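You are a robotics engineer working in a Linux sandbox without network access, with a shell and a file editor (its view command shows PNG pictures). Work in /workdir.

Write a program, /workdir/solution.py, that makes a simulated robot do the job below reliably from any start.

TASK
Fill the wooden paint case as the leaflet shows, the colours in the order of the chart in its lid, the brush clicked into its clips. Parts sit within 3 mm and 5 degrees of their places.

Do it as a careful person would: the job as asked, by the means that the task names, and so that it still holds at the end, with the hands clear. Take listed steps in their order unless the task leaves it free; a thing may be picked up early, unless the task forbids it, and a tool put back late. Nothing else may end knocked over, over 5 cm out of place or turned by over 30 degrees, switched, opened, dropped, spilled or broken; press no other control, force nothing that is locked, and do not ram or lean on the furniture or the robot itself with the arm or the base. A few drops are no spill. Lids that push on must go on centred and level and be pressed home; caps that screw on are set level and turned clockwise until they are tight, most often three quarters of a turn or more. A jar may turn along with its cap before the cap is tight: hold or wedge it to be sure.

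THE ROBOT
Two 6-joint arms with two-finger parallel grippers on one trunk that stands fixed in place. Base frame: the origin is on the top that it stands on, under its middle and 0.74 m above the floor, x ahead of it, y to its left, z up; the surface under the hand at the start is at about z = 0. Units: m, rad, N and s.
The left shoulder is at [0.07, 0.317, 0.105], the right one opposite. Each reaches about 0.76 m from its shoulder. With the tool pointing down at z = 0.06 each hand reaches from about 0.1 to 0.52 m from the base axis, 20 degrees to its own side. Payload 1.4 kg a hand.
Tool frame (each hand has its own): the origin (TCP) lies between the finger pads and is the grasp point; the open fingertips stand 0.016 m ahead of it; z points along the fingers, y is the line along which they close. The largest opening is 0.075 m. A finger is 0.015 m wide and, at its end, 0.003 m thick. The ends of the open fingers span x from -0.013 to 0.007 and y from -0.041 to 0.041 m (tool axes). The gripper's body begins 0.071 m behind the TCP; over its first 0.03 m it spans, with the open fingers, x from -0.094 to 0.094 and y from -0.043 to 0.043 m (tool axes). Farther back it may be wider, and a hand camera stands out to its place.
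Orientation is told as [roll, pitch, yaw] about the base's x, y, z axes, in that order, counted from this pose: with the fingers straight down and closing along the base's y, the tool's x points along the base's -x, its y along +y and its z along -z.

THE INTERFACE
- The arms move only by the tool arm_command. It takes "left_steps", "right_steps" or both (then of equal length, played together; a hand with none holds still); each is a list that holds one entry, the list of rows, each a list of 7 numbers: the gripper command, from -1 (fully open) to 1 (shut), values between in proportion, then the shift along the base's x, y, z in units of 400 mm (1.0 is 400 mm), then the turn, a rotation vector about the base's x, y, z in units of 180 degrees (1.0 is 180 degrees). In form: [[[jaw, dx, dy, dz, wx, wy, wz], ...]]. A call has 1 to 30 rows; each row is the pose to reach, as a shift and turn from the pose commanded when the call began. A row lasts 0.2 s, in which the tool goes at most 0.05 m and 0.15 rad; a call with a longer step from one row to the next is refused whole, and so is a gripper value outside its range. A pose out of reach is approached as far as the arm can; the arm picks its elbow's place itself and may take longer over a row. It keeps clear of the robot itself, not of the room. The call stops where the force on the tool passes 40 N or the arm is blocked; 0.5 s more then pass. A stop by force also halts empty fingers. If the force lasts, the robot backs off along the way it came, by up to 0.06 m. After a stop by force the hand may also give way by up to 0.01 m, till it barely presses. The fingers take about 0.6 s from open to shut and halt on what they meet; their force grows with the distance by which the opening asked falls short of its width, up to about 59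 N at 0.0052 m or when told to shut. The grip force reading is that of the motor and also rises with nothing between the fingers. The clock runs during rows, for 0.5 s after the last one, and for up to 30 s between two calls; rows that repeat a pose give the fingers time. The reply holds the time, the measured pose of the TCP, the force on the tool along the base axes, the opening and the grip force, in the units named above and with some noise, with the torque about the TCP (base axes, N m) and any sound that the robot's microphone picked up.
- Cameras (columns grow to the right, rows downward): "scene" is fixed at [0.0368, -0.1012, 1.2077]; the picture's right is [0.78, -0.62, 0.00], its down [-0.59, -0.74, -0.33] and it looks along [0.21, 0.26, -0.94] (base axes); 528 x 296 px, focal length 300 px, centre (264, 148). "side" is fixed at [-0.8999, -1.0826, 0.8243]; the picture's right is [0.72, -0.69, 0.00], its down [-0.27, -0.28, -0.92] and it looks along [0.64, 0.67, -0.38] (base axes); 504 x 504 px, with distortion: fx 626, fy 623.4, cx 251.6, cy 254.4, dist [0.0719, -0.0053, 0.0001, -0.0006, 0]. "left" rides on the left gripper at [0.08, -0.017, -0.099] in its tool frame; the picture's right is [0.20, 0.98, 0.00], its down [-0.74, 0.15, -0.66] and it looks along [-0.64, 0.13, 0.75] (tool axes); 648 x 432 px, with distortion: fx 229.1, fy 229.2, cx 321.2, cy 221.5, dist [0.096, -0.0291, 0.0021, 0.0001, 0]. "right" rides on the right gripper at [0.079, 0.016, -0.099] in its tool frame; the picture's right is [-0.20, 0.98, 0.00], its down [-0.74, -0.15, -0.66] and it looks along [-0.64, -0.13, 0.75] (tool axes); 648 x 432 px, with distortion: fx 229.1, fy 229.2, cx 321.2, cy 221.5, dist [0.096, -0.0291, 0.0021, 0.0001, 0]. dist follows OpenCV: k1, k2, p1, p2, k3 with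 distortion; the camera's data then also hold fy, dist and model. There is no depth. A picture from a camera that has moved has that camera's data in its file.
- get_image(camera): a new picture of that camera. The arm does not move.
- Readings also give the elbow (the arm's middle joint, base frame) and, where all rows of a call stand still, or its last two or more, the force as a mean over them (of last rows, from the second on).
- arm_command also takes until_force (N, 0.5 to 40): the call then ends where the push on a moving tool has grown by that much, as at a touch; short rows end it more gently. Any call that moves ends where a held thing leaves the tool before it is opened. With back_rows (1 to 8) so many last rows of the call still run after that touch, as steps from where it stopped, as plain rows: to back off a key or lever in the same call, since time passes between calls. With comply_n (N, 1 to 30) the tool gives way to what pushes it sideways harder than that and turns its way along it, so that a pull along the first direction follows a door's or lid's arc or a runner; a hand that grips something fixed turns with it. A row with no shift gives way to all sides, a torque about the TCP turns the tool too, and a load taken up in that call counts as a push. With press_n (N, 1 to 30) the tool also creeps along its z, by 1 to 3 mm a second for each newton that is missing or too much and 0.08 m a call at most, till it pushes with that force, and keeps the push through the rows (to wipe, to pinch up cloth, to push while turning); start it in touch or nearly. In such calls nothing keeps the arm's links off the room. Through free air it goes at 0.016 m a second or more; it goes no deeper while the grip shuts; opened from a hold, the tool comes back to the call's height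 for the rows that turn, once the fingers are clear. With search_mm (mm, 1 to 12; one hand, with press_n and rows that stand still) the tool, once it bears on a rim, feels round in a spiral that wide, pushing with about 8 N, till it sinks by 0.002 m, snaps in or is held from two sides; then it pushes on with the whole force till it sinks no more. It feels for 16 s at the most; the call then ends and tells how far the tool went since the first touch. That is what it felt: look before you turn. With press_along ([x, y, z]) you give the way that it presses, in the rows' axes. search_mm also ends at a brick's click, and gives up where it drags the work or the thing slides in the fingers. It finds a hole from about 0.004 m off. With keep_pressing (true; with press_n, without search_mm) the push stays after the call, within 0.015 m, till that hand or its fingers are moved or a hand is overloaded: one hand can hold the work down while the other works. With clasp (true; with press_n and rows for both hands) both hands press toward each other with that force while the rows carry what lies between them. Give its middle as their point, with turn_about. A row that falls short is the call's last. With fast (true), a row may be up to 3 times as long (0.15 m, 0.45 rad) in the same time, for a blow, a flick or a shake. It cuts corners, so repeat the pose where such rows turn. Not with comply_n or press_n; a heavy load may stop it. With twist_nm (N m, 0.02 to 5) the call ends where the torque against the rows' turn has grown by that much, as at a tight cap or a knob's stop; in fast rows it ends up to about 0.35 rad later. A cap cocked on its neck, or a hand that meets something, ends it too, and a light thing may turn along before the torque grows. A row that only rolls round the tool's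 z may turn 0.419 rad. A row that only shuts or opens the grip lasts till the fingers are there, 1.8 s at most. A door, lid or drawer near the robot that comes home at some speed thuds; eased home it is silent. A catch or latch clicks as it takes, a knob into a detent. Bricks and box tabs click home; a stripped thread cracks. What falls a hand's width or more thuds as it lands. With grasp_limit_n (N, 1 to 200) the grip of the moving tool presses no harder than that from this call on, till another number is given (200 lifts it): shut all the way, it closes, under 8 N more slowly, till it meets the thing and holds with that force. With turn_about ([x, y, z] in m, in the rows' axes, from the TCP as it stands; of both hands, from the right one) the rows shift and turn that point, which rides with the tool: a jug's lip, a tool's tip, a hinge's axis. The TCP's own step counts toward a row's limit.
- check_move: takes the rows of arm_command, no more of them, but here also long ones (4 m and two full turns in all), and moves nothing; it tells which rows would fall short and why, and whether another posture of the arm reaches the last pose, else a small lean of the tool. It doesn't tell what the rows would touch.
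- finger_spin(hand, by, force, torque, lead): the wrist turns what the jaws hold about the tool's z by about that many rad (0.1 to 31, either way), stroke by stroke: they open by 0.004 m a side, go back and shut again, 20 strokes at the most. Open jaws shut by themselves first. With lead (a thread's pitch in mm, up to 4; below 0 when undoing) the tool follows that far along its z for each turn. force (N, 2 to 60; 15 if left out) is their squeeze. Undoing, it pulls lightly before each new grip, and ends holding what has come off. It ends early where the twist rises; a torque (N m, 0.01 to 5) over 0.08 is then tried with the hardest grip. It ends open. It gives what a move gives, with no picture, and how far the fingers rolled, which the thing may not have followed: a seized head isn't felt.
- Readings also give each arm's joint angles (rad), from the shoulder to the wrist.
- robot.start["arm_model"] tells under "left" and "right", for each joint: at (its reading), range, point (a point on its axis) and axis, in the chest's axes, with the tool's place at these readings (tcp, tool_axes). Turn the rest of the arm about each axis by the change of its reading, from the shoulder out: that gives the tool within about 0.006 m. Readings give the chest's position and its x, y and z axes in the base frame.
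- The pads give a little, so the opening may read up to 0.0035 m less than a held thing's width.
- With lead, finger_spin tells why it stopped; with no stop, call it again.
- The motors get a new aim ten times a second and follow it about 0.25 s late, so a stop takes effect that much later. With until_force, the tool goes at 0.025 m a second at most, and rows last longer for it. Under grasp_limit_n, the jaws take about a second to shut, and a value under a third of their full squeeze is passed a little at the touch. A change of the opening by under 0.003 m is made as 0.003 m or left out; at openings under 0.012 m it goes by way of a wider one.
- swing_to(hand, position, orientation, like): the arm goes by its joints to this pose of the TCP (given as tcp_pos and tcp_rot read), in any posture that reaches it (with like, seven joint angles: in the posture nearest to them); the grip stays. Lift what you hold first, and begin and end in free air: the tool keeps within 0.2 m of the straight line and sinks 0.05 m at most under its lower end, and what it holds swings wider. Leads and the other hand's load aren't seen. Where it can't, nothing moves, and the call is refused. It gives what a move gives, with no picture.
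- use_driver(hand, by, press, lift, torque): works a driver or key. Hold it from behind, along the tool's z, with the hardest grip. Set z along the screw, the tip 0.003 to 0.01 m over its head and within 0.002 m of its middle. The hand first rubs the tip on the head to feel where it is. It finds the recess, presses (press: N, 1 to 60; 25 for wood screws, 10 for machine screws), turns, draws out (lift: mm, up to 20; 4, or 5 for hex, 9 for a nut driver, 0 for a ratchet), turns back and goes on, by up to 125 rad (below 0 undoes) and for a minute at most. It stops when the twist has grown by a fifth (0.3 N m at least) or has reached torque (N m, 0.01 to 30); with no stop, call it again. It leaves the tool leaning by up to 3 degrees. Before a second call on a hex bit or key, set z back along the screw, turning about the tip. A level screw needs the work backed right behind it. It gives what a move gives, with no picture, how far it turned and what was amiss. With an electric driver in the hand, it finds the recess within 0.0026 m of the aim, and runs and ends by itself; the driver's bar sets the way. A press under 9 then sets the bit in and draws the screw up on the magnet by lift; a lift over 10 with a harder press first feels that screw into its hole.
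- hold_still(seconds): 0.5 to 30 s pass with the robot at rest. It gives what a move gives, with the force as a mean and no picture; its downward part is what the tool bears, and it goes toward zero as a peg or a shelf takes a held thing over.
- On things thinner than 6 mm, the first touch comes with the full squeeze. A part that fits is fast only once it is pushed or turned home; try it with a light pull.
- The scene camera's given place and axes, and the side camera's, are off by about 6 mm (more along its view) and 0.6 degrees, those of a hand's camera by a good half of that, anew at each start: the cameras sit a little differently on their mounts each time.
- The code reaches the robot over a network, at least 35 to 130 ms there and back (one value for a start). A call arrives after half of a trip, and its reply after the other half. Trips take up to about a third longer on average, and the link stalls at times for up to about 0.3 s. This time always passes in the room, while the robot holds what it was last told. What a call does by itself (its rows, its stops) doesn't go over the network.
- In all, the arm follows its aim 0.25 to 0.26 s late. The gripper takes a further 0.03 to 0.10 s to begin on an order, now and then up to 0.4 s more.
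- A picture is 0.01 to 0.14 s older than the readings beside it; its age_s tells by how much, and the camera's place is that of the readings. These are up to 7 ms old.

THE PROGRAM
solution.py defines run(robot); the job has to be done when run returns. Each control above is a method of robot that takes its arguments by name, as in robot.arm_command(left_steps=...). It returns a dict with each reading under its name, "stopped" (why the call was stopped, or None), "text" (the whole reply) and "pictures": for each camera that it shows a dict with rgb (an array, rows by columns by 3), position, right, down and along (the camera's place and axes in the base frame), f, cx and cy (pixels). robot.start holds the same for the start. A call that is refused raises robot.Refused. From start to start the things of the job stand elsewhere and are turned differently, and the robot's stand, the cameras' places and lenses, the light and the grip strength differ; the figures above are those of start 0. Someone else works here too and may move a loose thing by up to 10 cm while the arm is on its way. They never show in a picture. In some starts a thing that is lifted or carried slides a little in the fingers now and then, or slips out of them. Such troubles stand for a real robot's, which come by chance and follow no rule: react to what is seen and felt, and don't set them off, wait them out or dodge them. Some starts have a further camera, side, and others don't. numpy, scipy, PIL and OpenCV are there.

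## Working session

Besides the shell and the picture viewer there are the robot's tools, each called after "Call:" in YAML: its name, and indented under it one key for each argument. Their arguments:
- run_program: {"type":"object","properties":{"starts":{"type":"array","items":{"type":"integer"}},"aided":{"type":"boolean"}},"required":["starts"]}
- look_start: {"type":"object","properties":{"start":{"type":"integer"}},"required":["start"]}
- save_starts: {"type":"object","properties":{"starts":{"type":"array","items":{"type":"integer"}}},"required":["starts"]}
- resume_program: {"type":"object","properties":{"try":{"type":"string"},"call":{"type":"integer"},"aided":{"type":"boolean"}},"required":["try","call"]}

Start 0 reads:
clock: 0.0
left_tcp_pos: [0.1591, 0.5411, 0.1387]
left_tcp_rot: [0.012, 0.003, 0.002]
left_contact_force: [-0.2, -0.5, -0.1]
left_ft_torque: [0.01, 0.01, -0.03]
left_grip_width: 0.075
left_grip_force: 0.1
left_joint angles: [-1.03, 0.024, 0.0, 1.749, 1.361, 1.58, -1.028]
left_elbow: [0.074, 0.323, 0.3691]
right_tcp_pos: [0.3977, -0.2967, 0.121]
right_tcp_rot: [0.005, 0.028, 0.002]
right_contact_force: [-0.3, 0.0, 0.8]
right_ft_torque: [0.01, 0.01, 0.02]
right_grip_width: 0.075
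right_grip_force: 0.0
right_joint angles: [0.007, 0.459, 0.0, 1.279, 1.433, 1.566, 0.003]
right_elbow: [0.197, -0.299, 0.342]
chest position: [-0.0001, 0.0001, 0.1051]
chest axes: [[1.0, 0.0, 0.0], [0.0, 1.0, 0.0], [0.0, 0.0, 1.0]]
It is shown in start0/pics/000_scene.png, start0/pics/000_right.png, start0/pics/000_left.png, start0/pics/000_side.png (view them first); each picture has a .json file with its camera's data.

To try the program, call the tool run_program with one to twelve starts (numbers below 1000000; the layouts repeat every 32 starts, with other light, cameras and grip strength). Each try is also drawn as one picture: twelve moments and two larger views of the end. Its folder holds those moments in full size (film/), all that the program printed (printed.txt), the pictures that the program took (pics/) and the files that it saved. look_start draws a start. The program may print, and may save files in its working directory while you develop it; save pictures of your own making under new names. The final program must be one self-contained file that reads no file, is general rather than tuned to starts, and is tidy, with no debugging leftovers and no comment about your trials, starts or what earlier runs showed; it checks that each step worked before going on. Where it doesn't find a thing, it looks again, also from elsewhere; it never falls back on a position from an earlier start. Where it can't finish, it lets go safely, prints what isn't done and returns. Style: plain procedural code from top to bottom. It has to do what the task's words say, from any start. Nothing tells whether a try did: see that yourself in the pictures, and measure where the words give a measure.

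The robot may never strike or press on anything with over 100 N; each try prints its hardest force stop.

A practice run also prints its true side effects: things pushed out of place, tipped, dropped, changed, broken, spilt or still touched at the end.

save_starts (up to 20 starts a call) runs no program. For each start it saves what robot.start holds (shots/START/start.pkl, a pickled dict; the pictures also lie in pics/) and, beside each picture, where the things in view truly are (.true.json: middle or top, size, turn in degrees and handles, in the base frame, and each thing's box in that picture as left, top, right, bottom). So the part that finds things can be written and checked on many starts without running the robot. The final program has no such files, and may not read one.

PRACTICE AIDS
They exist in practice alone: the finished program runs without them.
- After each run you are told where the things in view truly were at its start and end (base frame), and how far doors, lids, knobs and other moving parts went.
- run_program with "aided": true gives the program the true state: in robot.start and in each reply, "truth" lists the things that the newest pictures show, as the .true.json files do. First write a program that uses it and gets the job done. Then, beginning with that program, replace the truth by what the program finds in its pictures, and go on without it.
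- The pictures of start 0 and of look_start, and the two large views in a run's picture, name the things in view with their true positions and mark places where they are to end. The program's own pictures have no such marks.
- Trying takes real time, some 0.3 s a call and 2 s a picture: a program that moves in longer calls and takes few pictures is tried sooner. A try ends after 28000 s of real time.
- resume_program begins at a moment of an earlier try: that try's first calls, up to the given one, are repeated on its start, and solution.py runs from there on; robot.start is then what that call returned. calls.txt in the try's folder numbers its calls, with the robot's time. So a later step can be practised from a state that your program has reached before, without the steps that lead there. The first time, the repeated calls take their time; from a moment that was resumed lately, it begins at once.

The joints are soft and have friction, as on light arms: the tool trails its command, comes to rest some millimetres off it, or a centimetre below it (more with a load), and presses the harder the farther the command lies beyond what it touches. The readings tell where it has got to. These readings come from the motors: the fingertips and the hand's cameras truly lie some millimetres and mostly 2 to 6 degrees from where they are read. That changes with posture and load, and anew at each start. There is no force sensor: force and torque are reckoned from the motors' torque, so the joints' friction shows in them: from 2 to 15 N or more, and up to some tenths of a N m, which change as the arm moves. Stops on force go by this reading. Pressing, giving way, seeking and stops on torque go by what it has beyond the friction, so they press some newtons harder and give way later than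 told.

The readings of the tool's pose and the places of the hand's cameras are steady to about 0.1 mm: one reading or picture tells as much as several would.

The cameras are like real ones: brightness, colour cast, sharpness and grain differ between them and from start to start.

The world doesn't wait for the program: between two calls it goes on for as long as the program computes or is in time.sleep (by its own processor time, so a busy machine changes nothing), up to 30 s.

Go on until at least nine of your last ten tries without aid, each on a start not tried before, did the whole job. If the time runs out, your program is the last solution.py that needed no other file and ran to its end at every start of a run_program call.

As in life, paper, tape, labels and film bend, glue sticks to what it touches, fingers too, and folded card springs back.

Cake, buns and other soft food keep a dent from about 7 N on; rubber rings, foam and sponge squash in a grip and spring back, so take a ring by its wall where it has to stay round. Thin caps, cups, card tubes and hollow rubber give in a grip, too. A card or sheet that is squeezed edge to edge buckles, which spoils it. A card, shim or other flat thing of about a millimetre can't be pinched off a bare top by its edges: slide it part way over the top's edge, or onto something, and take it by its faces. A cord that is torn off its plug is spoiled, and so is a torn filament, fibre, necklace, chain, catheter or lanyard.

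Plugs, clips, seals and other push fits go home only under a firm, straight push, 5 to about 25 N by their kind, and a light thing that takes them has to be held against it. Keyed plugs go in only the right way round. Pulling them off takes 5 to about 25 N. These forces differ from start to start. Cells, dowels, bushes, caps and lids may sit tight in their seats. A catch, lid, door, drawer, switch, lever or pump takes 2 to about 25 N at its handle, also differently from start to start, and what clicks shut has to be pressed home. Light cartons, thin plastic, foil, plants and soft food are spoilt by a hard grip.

```bash
cd /workdir; ls -laR . | head -50; cat start0/pics/*.json; nproc; python3 -c "import cv2, scipy, numpy; print(cv2.__version__, scipy.__version__, numpy.__version__)"
```

```text
.:
total 16
drwxr-xr-x  4 agent agent 4096 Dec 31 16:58 .
drwxr-xr-x 22 root  root  4096 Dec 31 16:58 ..
drwxr-xr-x  2 agent agent 4096 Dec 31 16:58 pics
drwxr-xr-x  3 agent agent 4096 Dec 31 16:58 start0

./pics:
total 8
drwxr-xr-x 2 agent agent 4096 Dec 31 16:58 .
drwxr-xr-x 4 agent agent 4096 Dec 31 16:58 ..

./start0:
total 12
drwxr-xr-x 3 agent agent 4096 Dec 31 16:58 .
drwxr-xr-x 4 agent agent 4096 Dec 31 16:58 ..
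drwxr-xr-x 2 agent agent 4096 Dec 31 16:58 pics

./start0/pics:
total 1388
drwxr-xr-x 2 agent agent   4096 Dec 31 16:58 .
drwxr-xr-x 3 agent agent   4096 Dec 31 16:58 ..
-rw-r--r-- 1 agent agent    272 Jan  1  1970 000_left.json
-rw-r--r-- 1 agent agent 418030 Jan  1  1970 000_left.png
-rw-r--r-- 1 agent agent    275 Jan  1  1970 000_right.json
-rw-r--r-- 1 agent agent 341179 Jan  1  1970 000_right.png
-rw-r--r-- 1 agent agent    198 Jan  1  1970 000_scene.json
-rw-r--r-- 1 agent agent 234790 Jan  1  1970 000_scene.png
-rw-r--r-- 1 agent agent    278 Jan  1  1970 000_side.json
-rw-r--r-- 1 agent agent 391709 Jan  1  1970 000_side.png
{"position": [0.08, 0.5227, 0.2373], "right": [-0.2067, 0.9783, 0.0108], "down": [0.7394, 0.149, 0.6566], "along": [0.6408, 0.1438, -0.7541], "f": 229.1, "cx": 321.2, "cy": 221.5, "fy": 229.2, "dist": [0.096, -0.0291, 0.0021, 0.0001, 0], "model": "radial", "age_s": 0.028}{"position": [0.3219, -0.2801, 0.2223], "right": [0.1991, 0.98, -0.0016], "down": [0.7567, -0.1528, 0.6356], "along": [0.6227, -0.1278, -0.772], "f": 229.1, "cx": 321.2, "cy": 221.5, "fy": 229.2, "dist": [0.096, -0.0291, 0.0021, 0.0001, 0], "model": "radial", "age_s": 0.029}{"position": [0.0368, -0.1012, 1.2077], "right": [0.7829, -0.6221, 0.0], "down": [-0.5866, -0.7383, -0.3328], "along": [0.2071, 0.2606, -0.943], "f": 299.6, "cx": 264.0, "cy": 148.0, "age_s": 0.031}{"position": [-0.8999, -1.0826, 0.8243], "right": [0.7217, -0.6922, 0.0], "down": [-0.2664, -0.2777, -0.923], "along": [0.6389, 0.6661, -0.3848], "f": 626.0, "cx": 251.6, "cy": 254.4, "fy": 623.4, "dist": [0.0719, -0.0053, 0.0001, -0.0006, 0], "model": "radial", "age_s": 0.036}2
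4.12.0 1.16.1 2.3.5
```

View /workdir/start0/pics/000_scene.png

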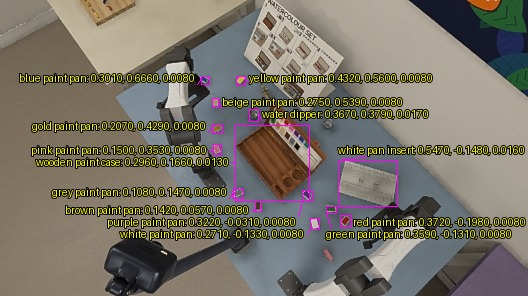

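View /workdir/start0/pics/000_right.png

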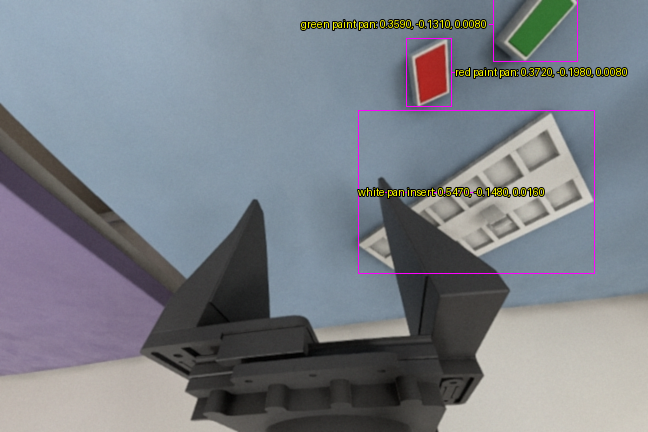

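View /workdir/start0/pics/000_left.png

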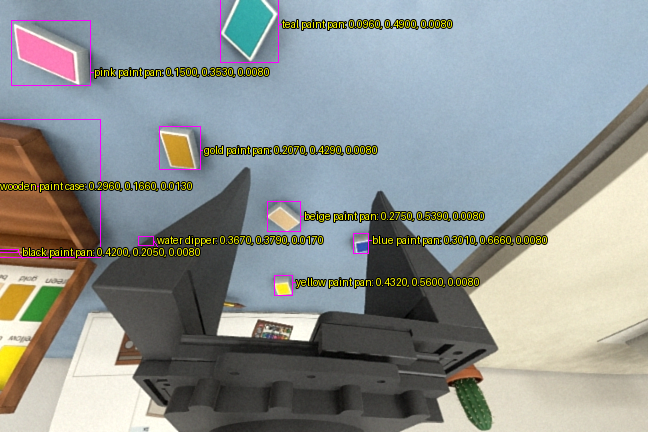

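View /workdir/start0/pics/000_side.png

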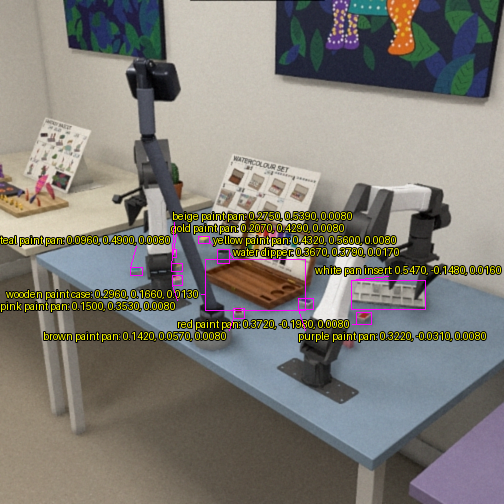

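Call:
save_starts:
  starts: [0,1,2,3,4,5,6,7,8,9,10,11,12,13,14,15]

```text
shots/0: start.pkl, pics/000_scene.true.json, pics/000_right.true.json, pics/000_left.true.json, pics/000_side.true.json
shots/1: start.pkl, pics/000_scene.true.json, pics/000_right.true.json, pics/000_left.true.json, pics/000_side.true.json
shots/2: start.pkl, pics/000_scene.true.json, pics/000_right.true.json, pics/000_left.true.json, pics/000_side.true.json
shots/3: start.pkl, pics/000_scene.true.json, pics/000_right.true.json, pics/000_left.true.json, pics/000_side.true.json
shots/4: start.pkl, pics/000_scene.true.json, pics/000_right.true.json, pics/000_left.true.json, pics/000_side.true.json
shots/5: start.pkl, pics/000_scene.true.json, pics/000_right.true.json, pics/000_left.true.json, pics/000_side.true.json
shots/6: start.pkl, pics/000_scene.true.json, pics/000_right.true.json, pics/000_left.true.json, pics/000_side.true.json
shots/7: start.pkl, pics/000_scene.true.json, pics/000_right.true.json, pics/000_left.true.json, pics/000_side.true.json
shots/8: start.pkl, pics/000_scene.true.json, pics/000_right.true.json, pics/000_left.true.json, pics/000_side.true.json
shots/9: start.pkl, pics/000_scene.true.json, pics/000_right.true.json, pics/000_left.true.json, pics/000_side.true.json
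shots/10: start.pkl, pics/000_scene.true.json, pics/000_right.true.json, pics/000_left.true.json, pics/000_side.true.json
shots/11: start.pkl, pics/000_scene.true.json, pics/000_right.true.json, pics/000_left.true.json, pics/000_side.true.json
shots/12: start.pkl, pics/000_scene.true.json, pics/000_right.true.json, pics/000_left.true.json, pics/000_side.true.json
shots/13: start.pkl, pics/000_scene.true.json, pics/000_right.true.json, pics/000_left.true.json, pics/000_side.true.json
shots/14: start.pkl, pics/000_scene.true.json, pics/000_right.true.json, pics/000_left.true.json, pics/000_side.true.json
shots/15: start.pkl, pics/000_scene.true.json, pics/000_right.true.json, pics/000_left.true.json, pics/000_side.true.json
```

Call:
save_starts:
  starts: [16,17,18,19,20,21,22,23,24,25,26,27,28,29,30,31]

```text
shots/16: start.pkl, pics/000_scene.true.json, pics/000_right.true.json, pics/000_left.true.json, pics/000_side.true.json
shots/17: start.pkl, pics/000_scene.true.json, pics/000_right.true.json, pics/000_left.true.json, pics/000_side.true.json
shots/18: start.pkl, pics/000_scene.true.json, pics/000_right.true.json, pics/000_left.true.json, pics/000_side.true.json
shots/19: start.pkl, pics/000_scene.true.json, pics/000_right.true.json, pics/000_left.true.json, pics/000_side.true.json
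shots/20: start.pkl, pics/000_scene.true.json, pics/000_right.true.json, pics/000_left.true.json, pics/000_side.true.json
shots/21: start.pkl, pics/000_scene.true.json, pics/000_right.true.json, pics/000_left.true.json, pics/000_side.true.json
shots/22: start.pkl, pics/000_scene.true.json, pics/000_right.true.json, pics/000_left.true.json, pics/000_side.true.json
shots/23: start.pkl, pics/000_scene.true.json, pics/000_right.true.json, pics/000_left.true.json, pics/000_side.true.json
shots/24: start.pkl, pics/000_scene.true.json, pics/000_right.true.json, pics/000_left.true.json, pics/000_side.true.json
shots/25: start.pkl, pics/000_scene.true.json, pics/000_right.true.json, pics/000_left.true.json, pics/000_side.true.json
shots/26: start.pkl, pics/000_scene.true.json, pics/000_right.true.json, pics/000_left.true.json, pics/000_side.true.json
shots/27: start.pkl, pics/000_scene.true.json, pics/000_right.true.json, pics/000_left.true.json, pics/000_side.true.json
shots/28: start.pkl, pics/000_scene.true.json, pics/000_right.true.json, pics/000_left.true.json, pics/000_side.true.json
shots/29: start.pkl, pics/000_scene.true.json, pics/000_right.true.json, pics/000_left.true.json, pics/000_side.true.json
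shots/30: start.pkl, pics/000_scene.true.json, pics/000_right.true.json, pics/000_left.true.json, pics/000_side.true.json
shots/31: start.pkl, pics/000_scene.true.json, pics/000_right.true.json, pics/000_left.true.json, pics/000_side.true.json
```

```bash
cd /workdir; ls shots/0 shots/0/pics; cat shots/0/pics/000_scene.true.json; python3 -c "
import pickle
d=pickle.load(open('shots/0/start.pkl','rb'))
for k,v in d.items():
    if k=='pictures':
        for c,p in v.items():
            print(c,{a:(b if a!='rgb' else b.shape) for a,b in p.items()})
    else: print(k,repr(v))
"
```

```text
shots/0:
pics
start.pkl

shots/0/pics:
000_left.json
000_left.png
000_left.true.json
000_right.json
000_right.png
000_right.true.json
000_scene.json
000_scene.png
000_scene.true.json
000_side.json
000_side.png
000_side.true.json
{"time_s": 0.0, "things": [{"name": "wooden paint case", "centre": [0.296, 0.166, 0.013], "size": [0.296, 0.152, 0.026], "yaw": -89.0, "tilt": 0, "foot_top_z": [0.0, 0.026], "box": [235, 125, 309, 201]}, {"name": "white pan insert", "centre": [0.547, -0.148, 0.016], "size": [0.219, 0.139, 0.031], "yaw": 124.0, "tilt": 0, "foot_top_z": [0.0, 0.031], "box": [338, 160, 397, 206]}, {"name": "yellow paint pan", "centre": [0.432, 0.56, 0.008], "size": [0.024, 0.036, 0.016], "yaw": -72.0, "tilt": 0, "foot_top_z": [0.0, 0.016], "box": [236, 76, 245, 85]}, {"name": "red paint pan", "centre": [0.372, -0.198, 0.008], "size": [0.024, 0.036, 0.016], "yaw": -81.0, "tilt": 0, "foot_top_z": [0.0, 0.016], "box": [340, 215, 351, 226]}, {"name": "pink paint pan", "centre": [0.15, 0.353, 0.008], "size": [0.024, 0.036, 0.016], "yaw": 165.0, "tilt": 0, "foot_top_z": [0.0, 0.016], "box": [213, 144, 221, 154]}, {"name": "purple paint pan", "centre": [0.322, -0.031, 0.008], "size": [0.024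, 0.036, 0.016], "yaw": 8.0, "tilt": 0, "foot_top_z": [0.0, 0.016], "box": [302, 190, 312, 201]}, {"name": "blue paint pan", "centre": [0.301, 0.666, 0.008], "size": [0.024, 0.036, 0.016], "yaw": 27.0, "tilt": 0, "foot_top_z": [0.0, 0.016], "box": [201, 76, 209, 84]}, {"name": "teal paint pan", "centre": [0.096, 0.49, 0.008], "size": [0.024, 0.036, 0.016], "yaw": 62.0, "tilt": 0, "foot_top_z": [0.0, 0.016]}, {"name": "green paint pan", "centre": [0.359, -0.131, 0.008], "size": [0.024, 0.036, 0.016], "yaw": -131.0, "tilt": 0, "foot_top_z": [0.0, 0.016], "box": [326, 206, 336, 213]}, {"name": "gold paint pan", "centre": [0.207, 0.429, 0.008], "size": [0.024, 0.036, 0.016], "yaw": 95.0, "tilt": 0, "foot_top_z": [0.0, 0.016], "box": [212, 124, 222, 133]}, {"name": "beige paint pan", "centre": [0.275, 0.539, 0.008], "size": [0.024, 0.036, 0.016], "yaw": -37.0, "tilt": 0, "foot_top_z": [0.0, 0.016], "box": [212, 98, 218, 107]}, {"name": "brown paint pan", "centre": [0.142, 0.057, 0.008], "size": [0.024, 0.036, 0.016], "yaw": -37.0, "tilt": 0, "foot_top_z": [0.0, 0.016], "box": [255, 201, 261, 211]}, {"name": "grey paint pan", "centre": [0.108, 0.147, 0.008], "size": [0.024, 0.036, 0.016], "yaw": 81.0, "tilt": 0, "foot_top_z": [0.0, 0.016], "box": [233, 189, 243, 198]}, {"name": "black paint pan", "centre": [0.42, 0.205, 0.008], "size": [0.024, 0.036, 0.016], "yaw": 103.0, "tilt": 0, "foot_top_z": [0.0, 0.016]}, {"name": "white paint pan", "centre": [0.271, -0.133, 0.008], "size": [0.024, 0.036, 0.016], "yaw": 155.0, "tilt": 0, "foot_top_z": [0.0, 0.016], "box": [310, 218, 319, 229]}, {"name": "water dipper", "centre": [0.367, 0.379, 0.017], "size": [0.04, 0.04, 0.034], "yaw": 37.0, "tilt": 0, "foot_top_z": [0.0, 0.034], "box": [249, 109, 258, 121]}]}stopped None
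text 'clock: 0.0\nleft_tcp_pos: [0.1591, 0.5411, 0.1387]\nleft_tcp_rot: [0.012, 0.003, 0.002]\nleft_contact_force: [-0.2, -0.5, -0.1]\nleft_ft_torque: [0.01, 0.01, -0.03]\nleft_grip_width: 0.075\nleft_grip_force: 0.1\nleft_joint angles: [-1.03, 0.024, 0.0, 1.749, 1.361, 1.58, -1.028]\nleft_elbow: [0.074, 0.323, 0.3691]\nright_tcp_pos: [0.3977, -0.2967, 0.121]\nright_tcp_rot: [0.005, 0.028, 0.002]\nright_contact_force: [-0.3, 0.0, 0.8]\nright_ft_torque: [0.01, 0.01, 0.02]\nright_grip_width: 0.075\nright_grip_force: 0.0\nright_joint angles: [0.007, 0.459, 0.0, 1.279, 1.433, 1.566, 0.003]\nright_elbow: [0.197, -0.299, 0.342]\nchest position: [-0.0001, 0.0001, 0.1051]\nchest axes: [[1.0, 0.0, 0.0], [0.0, 1.0, 0.0], [0.0, 0.0, 1.0]]'
clock 0.0
left_tcp_pos [0.1591, 0.5411, 0.1387]
left_tcp_rot [0.012, 0.003, 0.002]
left_contact_force [-0.2, -0.5, -0.1]
left_ft_torque [0.01, 0.01, -0.03]
left_grip_width 0.075
left_grip_force 0.1
left_joint angles [-1.03, 0.024, 0.0, 1.749, 1.361, 1.58, -1.028]
left_elbow [0.074, 0.323, 0.3691]
right_tcp_pos [0.3977, -0.2967, 0.121]
right_tcp_rot [0.005, 0.028, 0.002]
right_contact_force [-0.3, 0.0, 0.8]
right_ft_torque [0.01, 0.01, 0.02]
right_grip_width 0.075
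right_grip_force 0.0
right_joint angles [0.007, 0.459, 0.0, 1.279, 1.433, 1.566, 0.003]
right_elbow [0.197, -0.299, 0.342]
chest position [-0.0001, 0.0001, 0.1051]
chest axes [[1.0, 0.0, 0.0], [0.0, 1.0, 0.0], [0.0, 0.0, 1.0]]
scene {'position': array([ 0.0368, -0.1012,  1.2077]), 'right': array([ 0.7829, -0.6221,  0.    ]), 'down': array([-0.5866, -0.7383, -0.3328]), 'along': array([ 0.2071,  0.2606, -0.943 ]), 'f': 299.6, 'cx': 264.0, 'cy': 148.0, 'age_s': 0.031, 'rgb': (296, 528, 3)}
right {'position': array([ 0.3219, -0.2801,  0.2223]), 'right': array([ 0.1991,  0.98  , -0.0016]), 'down': array([ 0.7567, -0.1528,  0.6356]), 'along': array([ 0.6227, -0.1278, -0.772 ]), 'f': 229.1, 'cx': 321.2, 'cy': 221.5, 'fy': 229.2, 'dist': array([ 0.096 , -0.0291,  0.0021,  0.0001,  0.    ]), 'model': 'radial', 'age_s': 0.029, 'rgb': (432, 648, 3)}
left {'position': array([0.08  , 0.5227, 0.2373]), 'right': array([-0.2067,  0.9783,  0.0108]), 'down': array([0.7394, 0.149 , 0.6566]), 'along': array([ 0.6408,  0.1438, -0.7541]), 'f': 229.1, 'cx': 321.2, 'cy': 221.5, 'fy': 229.2, 'dist': array([ 0.096 , -0.0291,  0.0021,  0.0001,  0.    ]), 'model': 'radial', 'age_s': 0.028, 'rgb': (432, 648, 3)}
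side {'position': array([-0.8999, -1.0826,  0.8243]), 'right': array([ 0.7217, -0.6922,  0.    ]), 'down': array([-0.2664, -0.2777, -0.923 ]), 'along': array([ 0.6389,  0.6661, -0.3848]), 'f': 626.0, 'cx': 251.6, 'cy': 254.4, 'fy': 623.4, 'dist': array([ 0.0719, -0.0053,  0.0001, -0.0006,  0.    ]), 'model': 'radial', 'age_s': 0.036, 'rgb': (504, 504, 3)}
arm_model {'left': {'at': [-1.03027, 0.02409, 0.0, 1.74812, 1.36101, 1.57952, -1.02782], 'range': [[-2.58309, 3.01942], [-1.53589, 2.05949], [0.0, 0.0], [0.03491, 3.05433], [-1.53589, 1.53589], [0.03491, 3.10669], [-2.05949, 2.05949]], 'point': [[0.06, 0.3, -0.0409], [0.0703, 0.3171, 0.0], [0.0703, 0.3171, 0.0], [0.0736, 0.3226, 0.264], [0.2033, 0.5387, 0.2737], [0.2239, 0.5731, 0.2001], [0.2035, 0.5397, 0.1644]], 'axis': [[0.0, 0.0, -1.0], [-0.8574, 0.5146, 0.0], [0.0, 0.0, 0.0], [-0.8574, 0.5146, 0.0], [-0.8574, 0.5146, 0.0], [0.5146, 0.8574, 0.0084], [0.0032, -0.0117, 0.9999]], 'slides': [False, False, False, False, False, False, False], 'tcp': [0.1591, 0.5411, 0.0336], 'tool_axes': [[-1.0, -0.0025, 0.0032], [-0.0025, 0.9999, 0.0117], [-0.0032, 0.0117, -0.9999]]}, 'right': {'at': [0.00646, 0.45885, 0.0, 1.2788, 1.43222, 1.56573, 0.00419], 'range': [[-2.58309, 3.01942], [-1.53589, 2.05949], [0.0, 0.0], [0.03491, 3.05433], [-1.53589, 1.53589], [0.03491, 3.10669], [-2.05949, 2.05949]], 'point': [[0.06, -0.3, -0.0409], [0.08, -0.2998, 0.0], [0.08, -0.2998, 0.0], [0.1969, -0.2991, 0.2367], [0.4485, -0.2974, 0.2552], [0.4859, -0.2972, 0.1801], [0.4454, -0.2973, 0.1459]], 'axis': [[0.0, 0.0, 1.0], [-0.0065, 1.0, 0.0], [0.0, 0.0, 0.0], [-0.0065, 1.0, 0.0], [-0.0065, 1.0, 0.0], [-0.9996, -0.0065, 0.0284], [-0.0284, 0.0049, -0.9996]], 'slides': [False, False, False, False, False, False, False], 'tcp': [0.3977, -0.2968, 0.0162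], 'tool_axes': [[-0.9996, -0.0024, 0.0284], [-0.0022, 1.0, 0.0049], [-0.0284, 0.0049, -0.9996]]}}
```

```bash
cd /workdir; mkdir -p v; cat > mont.py <<'E'
import sys, cv2, numpy as np
def mont(ims, cols):
    h=max(i.shape[0] for i in ims); w=max(i.shape[1] for i in ims)
    rows=(len(ims)+cols-1)//cols
    M=np.zeros((rows*h,cols*w,3),np.uint8)
    for k,i in enumerate(ims):
        if i.ndim==2: i=np.dstack([i]*3)
        M[k//cols*h:k//cols*h+i.shape[0],k%cols*w:k%cols*w+i.shape[1]]=i
    return M
if __name__=='__main__':
    out=sys.argv[1]; cols=int(sys.argv[2]); sc=float(sys.argv[3])
    ims=[]
    for f in sys.argv[4:]:
        i=cv2.imread(f); i=cv2.resize(i,None,fx=sc,fy=sc,interpolation=cv2.INTER_CUBIC if sc>1 else cv2.INTER_AREA)
        cv2.putText(i,f[-28:],(3,12),0,0.4,(0,255,255),1); ims.append(i)
    cv2.imwrite(out,mont(ims,cols))
E
python3 mont.py v/a.png 3 1.25 shots/{0,1,2,3,4,5,6,7,8,9,10,11}/pics/000_scene.png; python3 mont.py v/b.png 1 3.5 shots/0/pics/000_scene.png
python3 - <<'E'
import json,glob
for s in range(32):
    T={}
    for f in glob.glob(f'shots/{s}/pics/*.true.json'):
        for t in json.load(open(f))['things']: T[t['name']]=t
    print(s,len(T))
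    for n,t in T.items():
        if 'paint pan' not in n: print('    ',n,t['centre'],t['size'],t['yaw'],t['tilt'],{k:v for k,v in t.items() if k not in('name','centre','size','yaw','tilt','box','foot_top_z')})
    print('     ',[n.split()[0] for n in T if 'paint pan' in n], set(tuple(t['size']) for n,t in T.items() if 'paint pan' in n))
E
```

```text
0 16
     wooden paint case [0.296, 0.166, 0.013] [0.296, 0.152, 0.026] -89.0 0 {}
     white pan insert [0.547, -0.148, 0.016] [0.219, 0.139, 0.031] 124.0 0 {}
     water dipper [0.367, 0.379, 0.017] [0.04, 0.04, 0.034] 37.0 0 {}
      ['yellow', 'red', 'pink', 'purple', 'blue', 'teal', 'green', 'gold', 'beige', 'brown', 'grey', 'black', 'white'] {(0.024, 0.036, 0.016)}
1 16
     wooden paint case [0.412, 0.201, 0.013] [0.296, 0.152, 0.026] -27.0 0 {}
     white pan insert [0.472, -0.126, 0.016] [0.219, 0.139, 0.031] 71.0 0 {}
      ['yellow', 'orange', 'red', 'pink', 'purple', 'blue', 'teal', 'green', 'gold', 'beige', 'brown', 'grey', 'black', 'white'] {(0.024, 0.036, 0.016)}
2 16
     wooden paint case [0.255, -0.033, 0.013] [0.296, 0.152, 0.026] 159.0 0 {}
     white pan insert [0.671, -0.177, 0.016] [0.219, 0.139, 0.031] -85.0 0 {}
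      ['yellow', 'orange', 'red', 'pink', 'purple', 'blue', 'teal', 'green', 'gold', 'beige', 'brown', 'grey', 'black', 'white'] {(0.024, 0.036, 0.016)}
3 16
     wooden paint case [0.338, 0.022, 0.013] [0.296, 0.152, 0.026] -95.0 0 {}
     white pan insert [0.602, -0.072, 0.016] [0.219, 0.139, 0.031] 39.0 0 {}
      ['yellow', 'orange', 'red', 'pink', 'purple', 'blue', 'teal', 'green', 'gold', 'beige', 'brown', 'grey', 'black', 'white'] {(0.024, 0.036, 0.016)}
4 16
     wooden paint case [0.404, -0.006, 0.013] [0.296, 0.152, 0.026] -171.0 0 {}
     white pan insert [0.575, -0.363, 0.016] [0.219, 0.139, 0.031] -89.0 0 {}
      ['yellow', 'orange', 'red', 'pink', 'purple', 'blue', 'teal', 'green', 'gold', 'beige', 'brown', 'grey', 'black', 'white'] {(0.024, 0.036, 0.016)}
5 16
     wooden paint case [0.332, -0.082, 0.013] [0.296, 0.152, 0.026] -80.0 0 {}
     white pan insert [0.548, -0.404, 0.016] [0.219, 0.139, 0.031] 130.0 0 {}
     water dipper [0.093, 0.119, 0.017] [0.04, 0.04, 0.034] -95.0 0 {}
      ['yellow', 'orange', 'red', 'pink', 'purple', 'blue', 'green', 'gold', 'beige', 'brown', 'grey', 'black', 'white'] {(0.024, 0.036, 0.016)}
6 16
     wooden paint case [0.316, -0.119, 0.013] [0.296, 0.152, 0.026] -95.0 0 {}
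     white pan insert [0.619, -0.439, 0.016] [0.219, 0.139, 0.031] 111.0 0 {}
      ['yellow', 'orange', 'red', 'pink', 'purple', 'blue', 'teal', 'green', 'gold', 'beige', 'brown', 'grey', 'black', 'white'] {(0.024, 0.036, 0.016)}
7 16
     wooden paint case [0.318, 0.152, 0.013] [0.296, 0.152, 0.026] -90.0 0 {}
     white pan insert [0.601, -0.099, 0.016] [0.219, 0.139, 0.031] 142.0 0 {}
      ['yellow', 'orange', 'red', 'pink', 'purple', 'blue', 'teal', 'green', 'gold', 'beige', 'brown', 'grey', 'black', 'white'] {(0.024, 0.036, 0.016)}
8 16
     wooden paint case [0.349, -0.064, 0.013] [0.296, 0.152, 0.026] -101.0 0 {}
     white pan insert [0.539, -0.349, 0.016] [0.219, 0.139, 0.031] -12.0 0 {}
      ['yellow', 'orange', 'red', 'pink', 'purple', 'blue', 'teal', 'green', 'gold', 'beige', 'brown', 'grey', 'black', 'white'] {(0.024, 0.036, 0.016)}
9 16
     wooden paint case [0.338, -0.011, 0.013] [0.296, 0.152, 0.026] -108.0 0 {}
     white pan insert [0.506, -0.334, 0.016] [0.219, 0.139, 0.031] 16.0 0 {}
      ['yellow', 'orange', 'red', 'pink', 'purple', 'blue', 'teal', 'green', 'gold', 'beige', 'brown', 'grey', 'black', 'white'] {(0.024, 0.036, 0.016)}
10 16
     wooden paint case [0.358, -0.048, 0.013] [0.296, 0.152, 0.026] -95.0 0 {}
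     white pan insert [0.451, -0.378, 0.016] [0.219, 0.139, 0.031] 3.0 0 {}
      ['yellow', 'orange', 'red', 'pink', 'purple', 'blue', 'teal', 'green', 'gold', 'beige', 'brown', 'grey', 'black', 'white'] {(0.024, 0.036, 0.016)}
11 16
     wooden paint case [0.488, 0.084, 0.013] [0.296, 0.152, 0.026] -176.0 0 {}
     white pan insert [0.551, -0.195, 0.016] [0.219, 0.139, 0.031] -17.0 0 {}
      ['yellow', 'orange', 'red', 'pink', 'purple', 'blue', 'teal', 'green', 'gold', 'beige', 'brown', 'grey', 'black', 'white'] {(0.024, 0.036, 0.016)}
12 16
     wooden paint case [0.409, 0.093, 0.013] [0.296, 0.152, 0.026] 4.0 0 {}
     white pan insert [0.535, -0.346, 0.016] [0.219, 0.139, 0.031] 64.0 0 {}
      ['yellow', 'orange', 'red', 'pink', 'purple', 'blue', 'teal', 'green', 'gold', 'beige', 'brown', 'grey', 'black', 'white'] {(0.024, 0.036, 0.016)}
13 16
     wooden paint case [0.557, -0.015, 0.013] [0.296, 0.152, 0.026] 13.0 0 {}
     white pan insert [0.605, -0.267, 0.016] [0.219, 0.139, 0.031] 151.0 0 {}
      ['yellow', 'orange', 'red', 'pink', 'purple', 'blue', 'teal', 'green', 'gold', 'beige', 'brown', 'grey', 'black', 'white'] {(0.024, 0.036, 0.016)}
14 16
     wooden paint case [0.341, 0.096, 0.013] [0.296, 0.152, 0.026] -84.0 0 {}
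     white pan insert [0.564, -0.216, 0.016] [0.219, 0.139, 0.031] -67.0 0 {}
      ['yellow', 'orange', 'red', 'pink', 'purple', 'blue', 'teal', 'green', 'gold', 'beige', 'brown', 'grey', 'black', 'white'] {(0.024, 0.036, 0.016)}
15 16
     wooden paint case [0.536, -0.014, 0.013] [0.296, 0.152, 0.026] -173.0 0 {}
     white pan insert [0.553, -0.382, 0.016] [0.219, 0.139, 0.031] -163.0 0 {}
      ['yellow', 'orange', 'red', 'pink', 'purple', 'blue', 'teal', 'green', 'gold', 'beige', 'brown', 'grey', 'black', 'white'] {(0.024, 0.036, 0.016)}
16 16
     wooden paint case [0.355, -0.131, 0.013] [0.296, 0.152, 0.026] -86.0 0 {}
     white pan insert [0.477, -0.539, 0.016] [0.219, 0.139, 0.031] -48.0 0 {}
      ['yellow', 'orange', 'red', 'pink', 'purple', 'blue', 'teal', 'green', 'gold', 'beige', 'brown', 'grey', 'black', 'white'] {(0.024, 0.036, 0.016)}
17 16
     wooden paint case [0.323, 0.228, 0.013] [0.296, 0.152, 0.026] -27.0 0 {}
     white pan insert [0.466, -0.038, 0.016] [0.219, 0.139, 0.031] -88.0 0 {}
      ['yellow', 'orange', 'red', 'pink', 'purple', 'blue', 'teal', 'green', 'gold', 'beige', 'brown', 'grey', 'black', 'white'] {(0.024, 0.036, 0.016)}
18 16
     wooden paint case [0.298, -0.127, 0.013] [0.296, 0.152, 0.026] -86.0 0 {}
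     white pan insert [0.58, -0.145, 0.016] [0.219, 0.139, 0.031] 62.0 0 {}
      ['yellow', 'orange', 'red', 'pink', 'purple', 'blue', 'teal', 'green', 'gold', 'beige', 'brown', 'grey', 'black', 'white'] {(0.024, 0.036, 0.016)}
19 16
     wooden paint case [0.534, 0.04, 0.013] [0.296, 0.152, 0.026] -87.0 0 {}
     white pan insert [0.52, -0.289, 0.016] [0.219, 0.139, 0.031] -68.0 0 {}
      ['yellow', 'orange', 'red', 'pink', 'purple', 'blue', 'teal', 'green', 'gold', 'beige', 'brown', 'grey', 'black', 'white'] {(0.024, 0.036, 0.016)}
20 16
     wooden paint case [0.346, -0.193, 0.013] [0.296, 0.152, 0.026] -77.0 0 {}
     white pan insert [0.588, -0.243, 0.016] [0.219, 0.139, 0.031] 73.0 0 {}
      ['yellow', 'orange', 'red', 'pink', 'purple', 'blue', 'teal', 'green', 'gold', 'beige', 'brown', 'grey', 'black', 'white'] {(0.024, 0.036, 0.016)}
21 16
     wooden paint case [0.446, -0.088, 0.013] [0.296, 0.152, 0.026] -179.0 0 {}
     white pan insert [0.441, -0.523, 0.016] [0.219, 0.139, 0.031] 78.0 0 {}
      ['yellow', 'orange', 'red', 'pink', 'purple', 'blue', 'teal', 'green', 'gold', 'beige', 'brown', 'grey', 'black', 'white'] {(0.024, 0.036, 0.016)}
22 16
     wooden paint case [0.32, 0.05, 0.013] [0.296, 0.152, 0.026] -90.0 0 {}
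     white pan insert [0.581, -0.256, 0.016] [0.219, 0.139, 0.031] 133.0 0 {}
      ['yellow', 'orange', 'red', 'pink', 'purple', 'blue', 'teal', 'green', 'gold', 'beige', 'brown', 'grey', 'black', 'white'] {(0.024, 0.036, 0.016)}
23 16
     wooden paint case [0.335, -0.222, 0.013] [0.296, 0.152, 0.026] -87.0 0 {}
     white pan insert [0.593, -0.515, 0.016] [0.219, 0.139, 0.031] 75.0 0 {}
     water dipper [0.073, 0.151, 0.017] [0.04, 0.04, 0.034] -105.0 0 {}
      ['yellow', 'orange', 'red', 'pink', 'purple', 'blue', 'teal', 'green', 'gold', 'beige', 'brown', 'grey', 'black'] {(0.024, 0.036, 0.016)}
24 16
     wooden paint case [0.433, 0.256, 0.013] [0.296, 0.152, 0.026] -63.0 0 {}
     white pan insert [0.259, -0.175, 0.016] [0.219, 0.139, 0.031] -71.0 0 {}
      ['yellow', 'orange', 'red', 'pink', 'purple', 'blue', 'teal', 'green', 'gold', 'beige', 'brown', 'grey', 'black', 'white'] {(0.024, 0.036, 0.016)}
25 16
     wooden paint case [0.273, 0.058, 0.013] [0.296, 0.152, 0.026] -88.0 0 {}
     white pan insert [0.414, -0.346, 0.016] [0.219, 0.139, 0.031] 85.0 0 {}
     water dipper [0.418, 0.177, 0.017] [0.04, 0.04, 0.034] -146.0 0 {}
      ['yellow', 'orange', 'red', 'pink', 'purple', 'blue', 'green', 'gold', 'beige', 'brown', 'grey', 'black', 'white'] {(0.024, 0.036, 0.016)}
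26 16
     wooden paint case [0.49, 0.249, 0.013] [0.296, 0.152, 0.026] -155.0 0 {}
     white pan insert [0.478, -0.093, 0.016] [0.219, 0.139, 0.031] -117.0 0 {}
      ['yellow', 'orange', 'red', 'pink', 'purple', 'blue', 'teal', 'green', 'gold', 'beige', 'brown', 'grey', 'black', 'white'] {(0.024, 0.036, 0.016)}
27 16
     wooden paint case [0.541, 0.203, 0.013] [0.296, 0.152, 0.026] -10.0 0 {}
     white pan insert [0.604, -0.14, 0.016] [0.219, 0.139, 0.031] -33.0 0 {}
      ['yellow', 'orange', 'red', 'pink', 'purple', 'blue', 'teal', 'green', 'gold', 'beige', 'brown', 'grey', 'black', 'white'] {(0.024, 0.036, 0.016)}
28 16
     wooden paint case [0.318, 0.005, 0.013] [0.296, 0.152, 0.026] -93.0 0 {}
     white pan insert [0.502, -0.324, 0.016] [0.219, 0.139, 0.031] -127.0 0 {}
      ['yellow', 'orange', 'red', 'pink', 'purple', 'blue', 'teal', 'green', 'gold', 'beige', 'brown', 'grey', 'black', 'white'] {(0.024, 0.036, 0.016)}
29 16
     wooden paint case [0.224, 0.099, 0.013] [0.296, 0.152, 0.026] 81.0 0 {}
     white pan insert [0.615, -0.266, 0.016] [0.219, 0.139, 0.031] 83.0 0 {}
      ['yellow', 'orange', 'red', 'pink', 'purple', 'blue', 'teal', 'green', 'gold', 'beige', 'brown', 'grey', 'black', 'white'] {(0.024, 0.036, 0.016)}
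30 16
     wooden paint case [0.507, 0.171, 0.013] [0.296, 0.152, 0.026] -35.0 0 {}
     white pan insert [0.578, -0.166, 0.016] [0.219, 0.139, 0.031] -70.0 0 {}
      ['yellow', 'orange', 'red', 'pink', 'purple', 'blue', 'teal', 'green', 'gold', 'beige', 'brown', 'grey', 'black', 'white'] {(0.024, 0.036, 0.016)}
31 16
     wooden paint case [0.356, -0.055, 0.013] [0.296, 0.152, 0.026] -97.0 0 {}
     white pan insert [0.502, -0.345, 0.016] [0.219, 0.139, 0.031] -89.0 0 {}
      ['yellow', 'orange', 'red', 'pink', 'purple', 'blue', 'teal', 'green', 'gold', 'beige', 'brown', 'grey', 'black', 'white'] {(0.024, 0.036, 0.016)}
```

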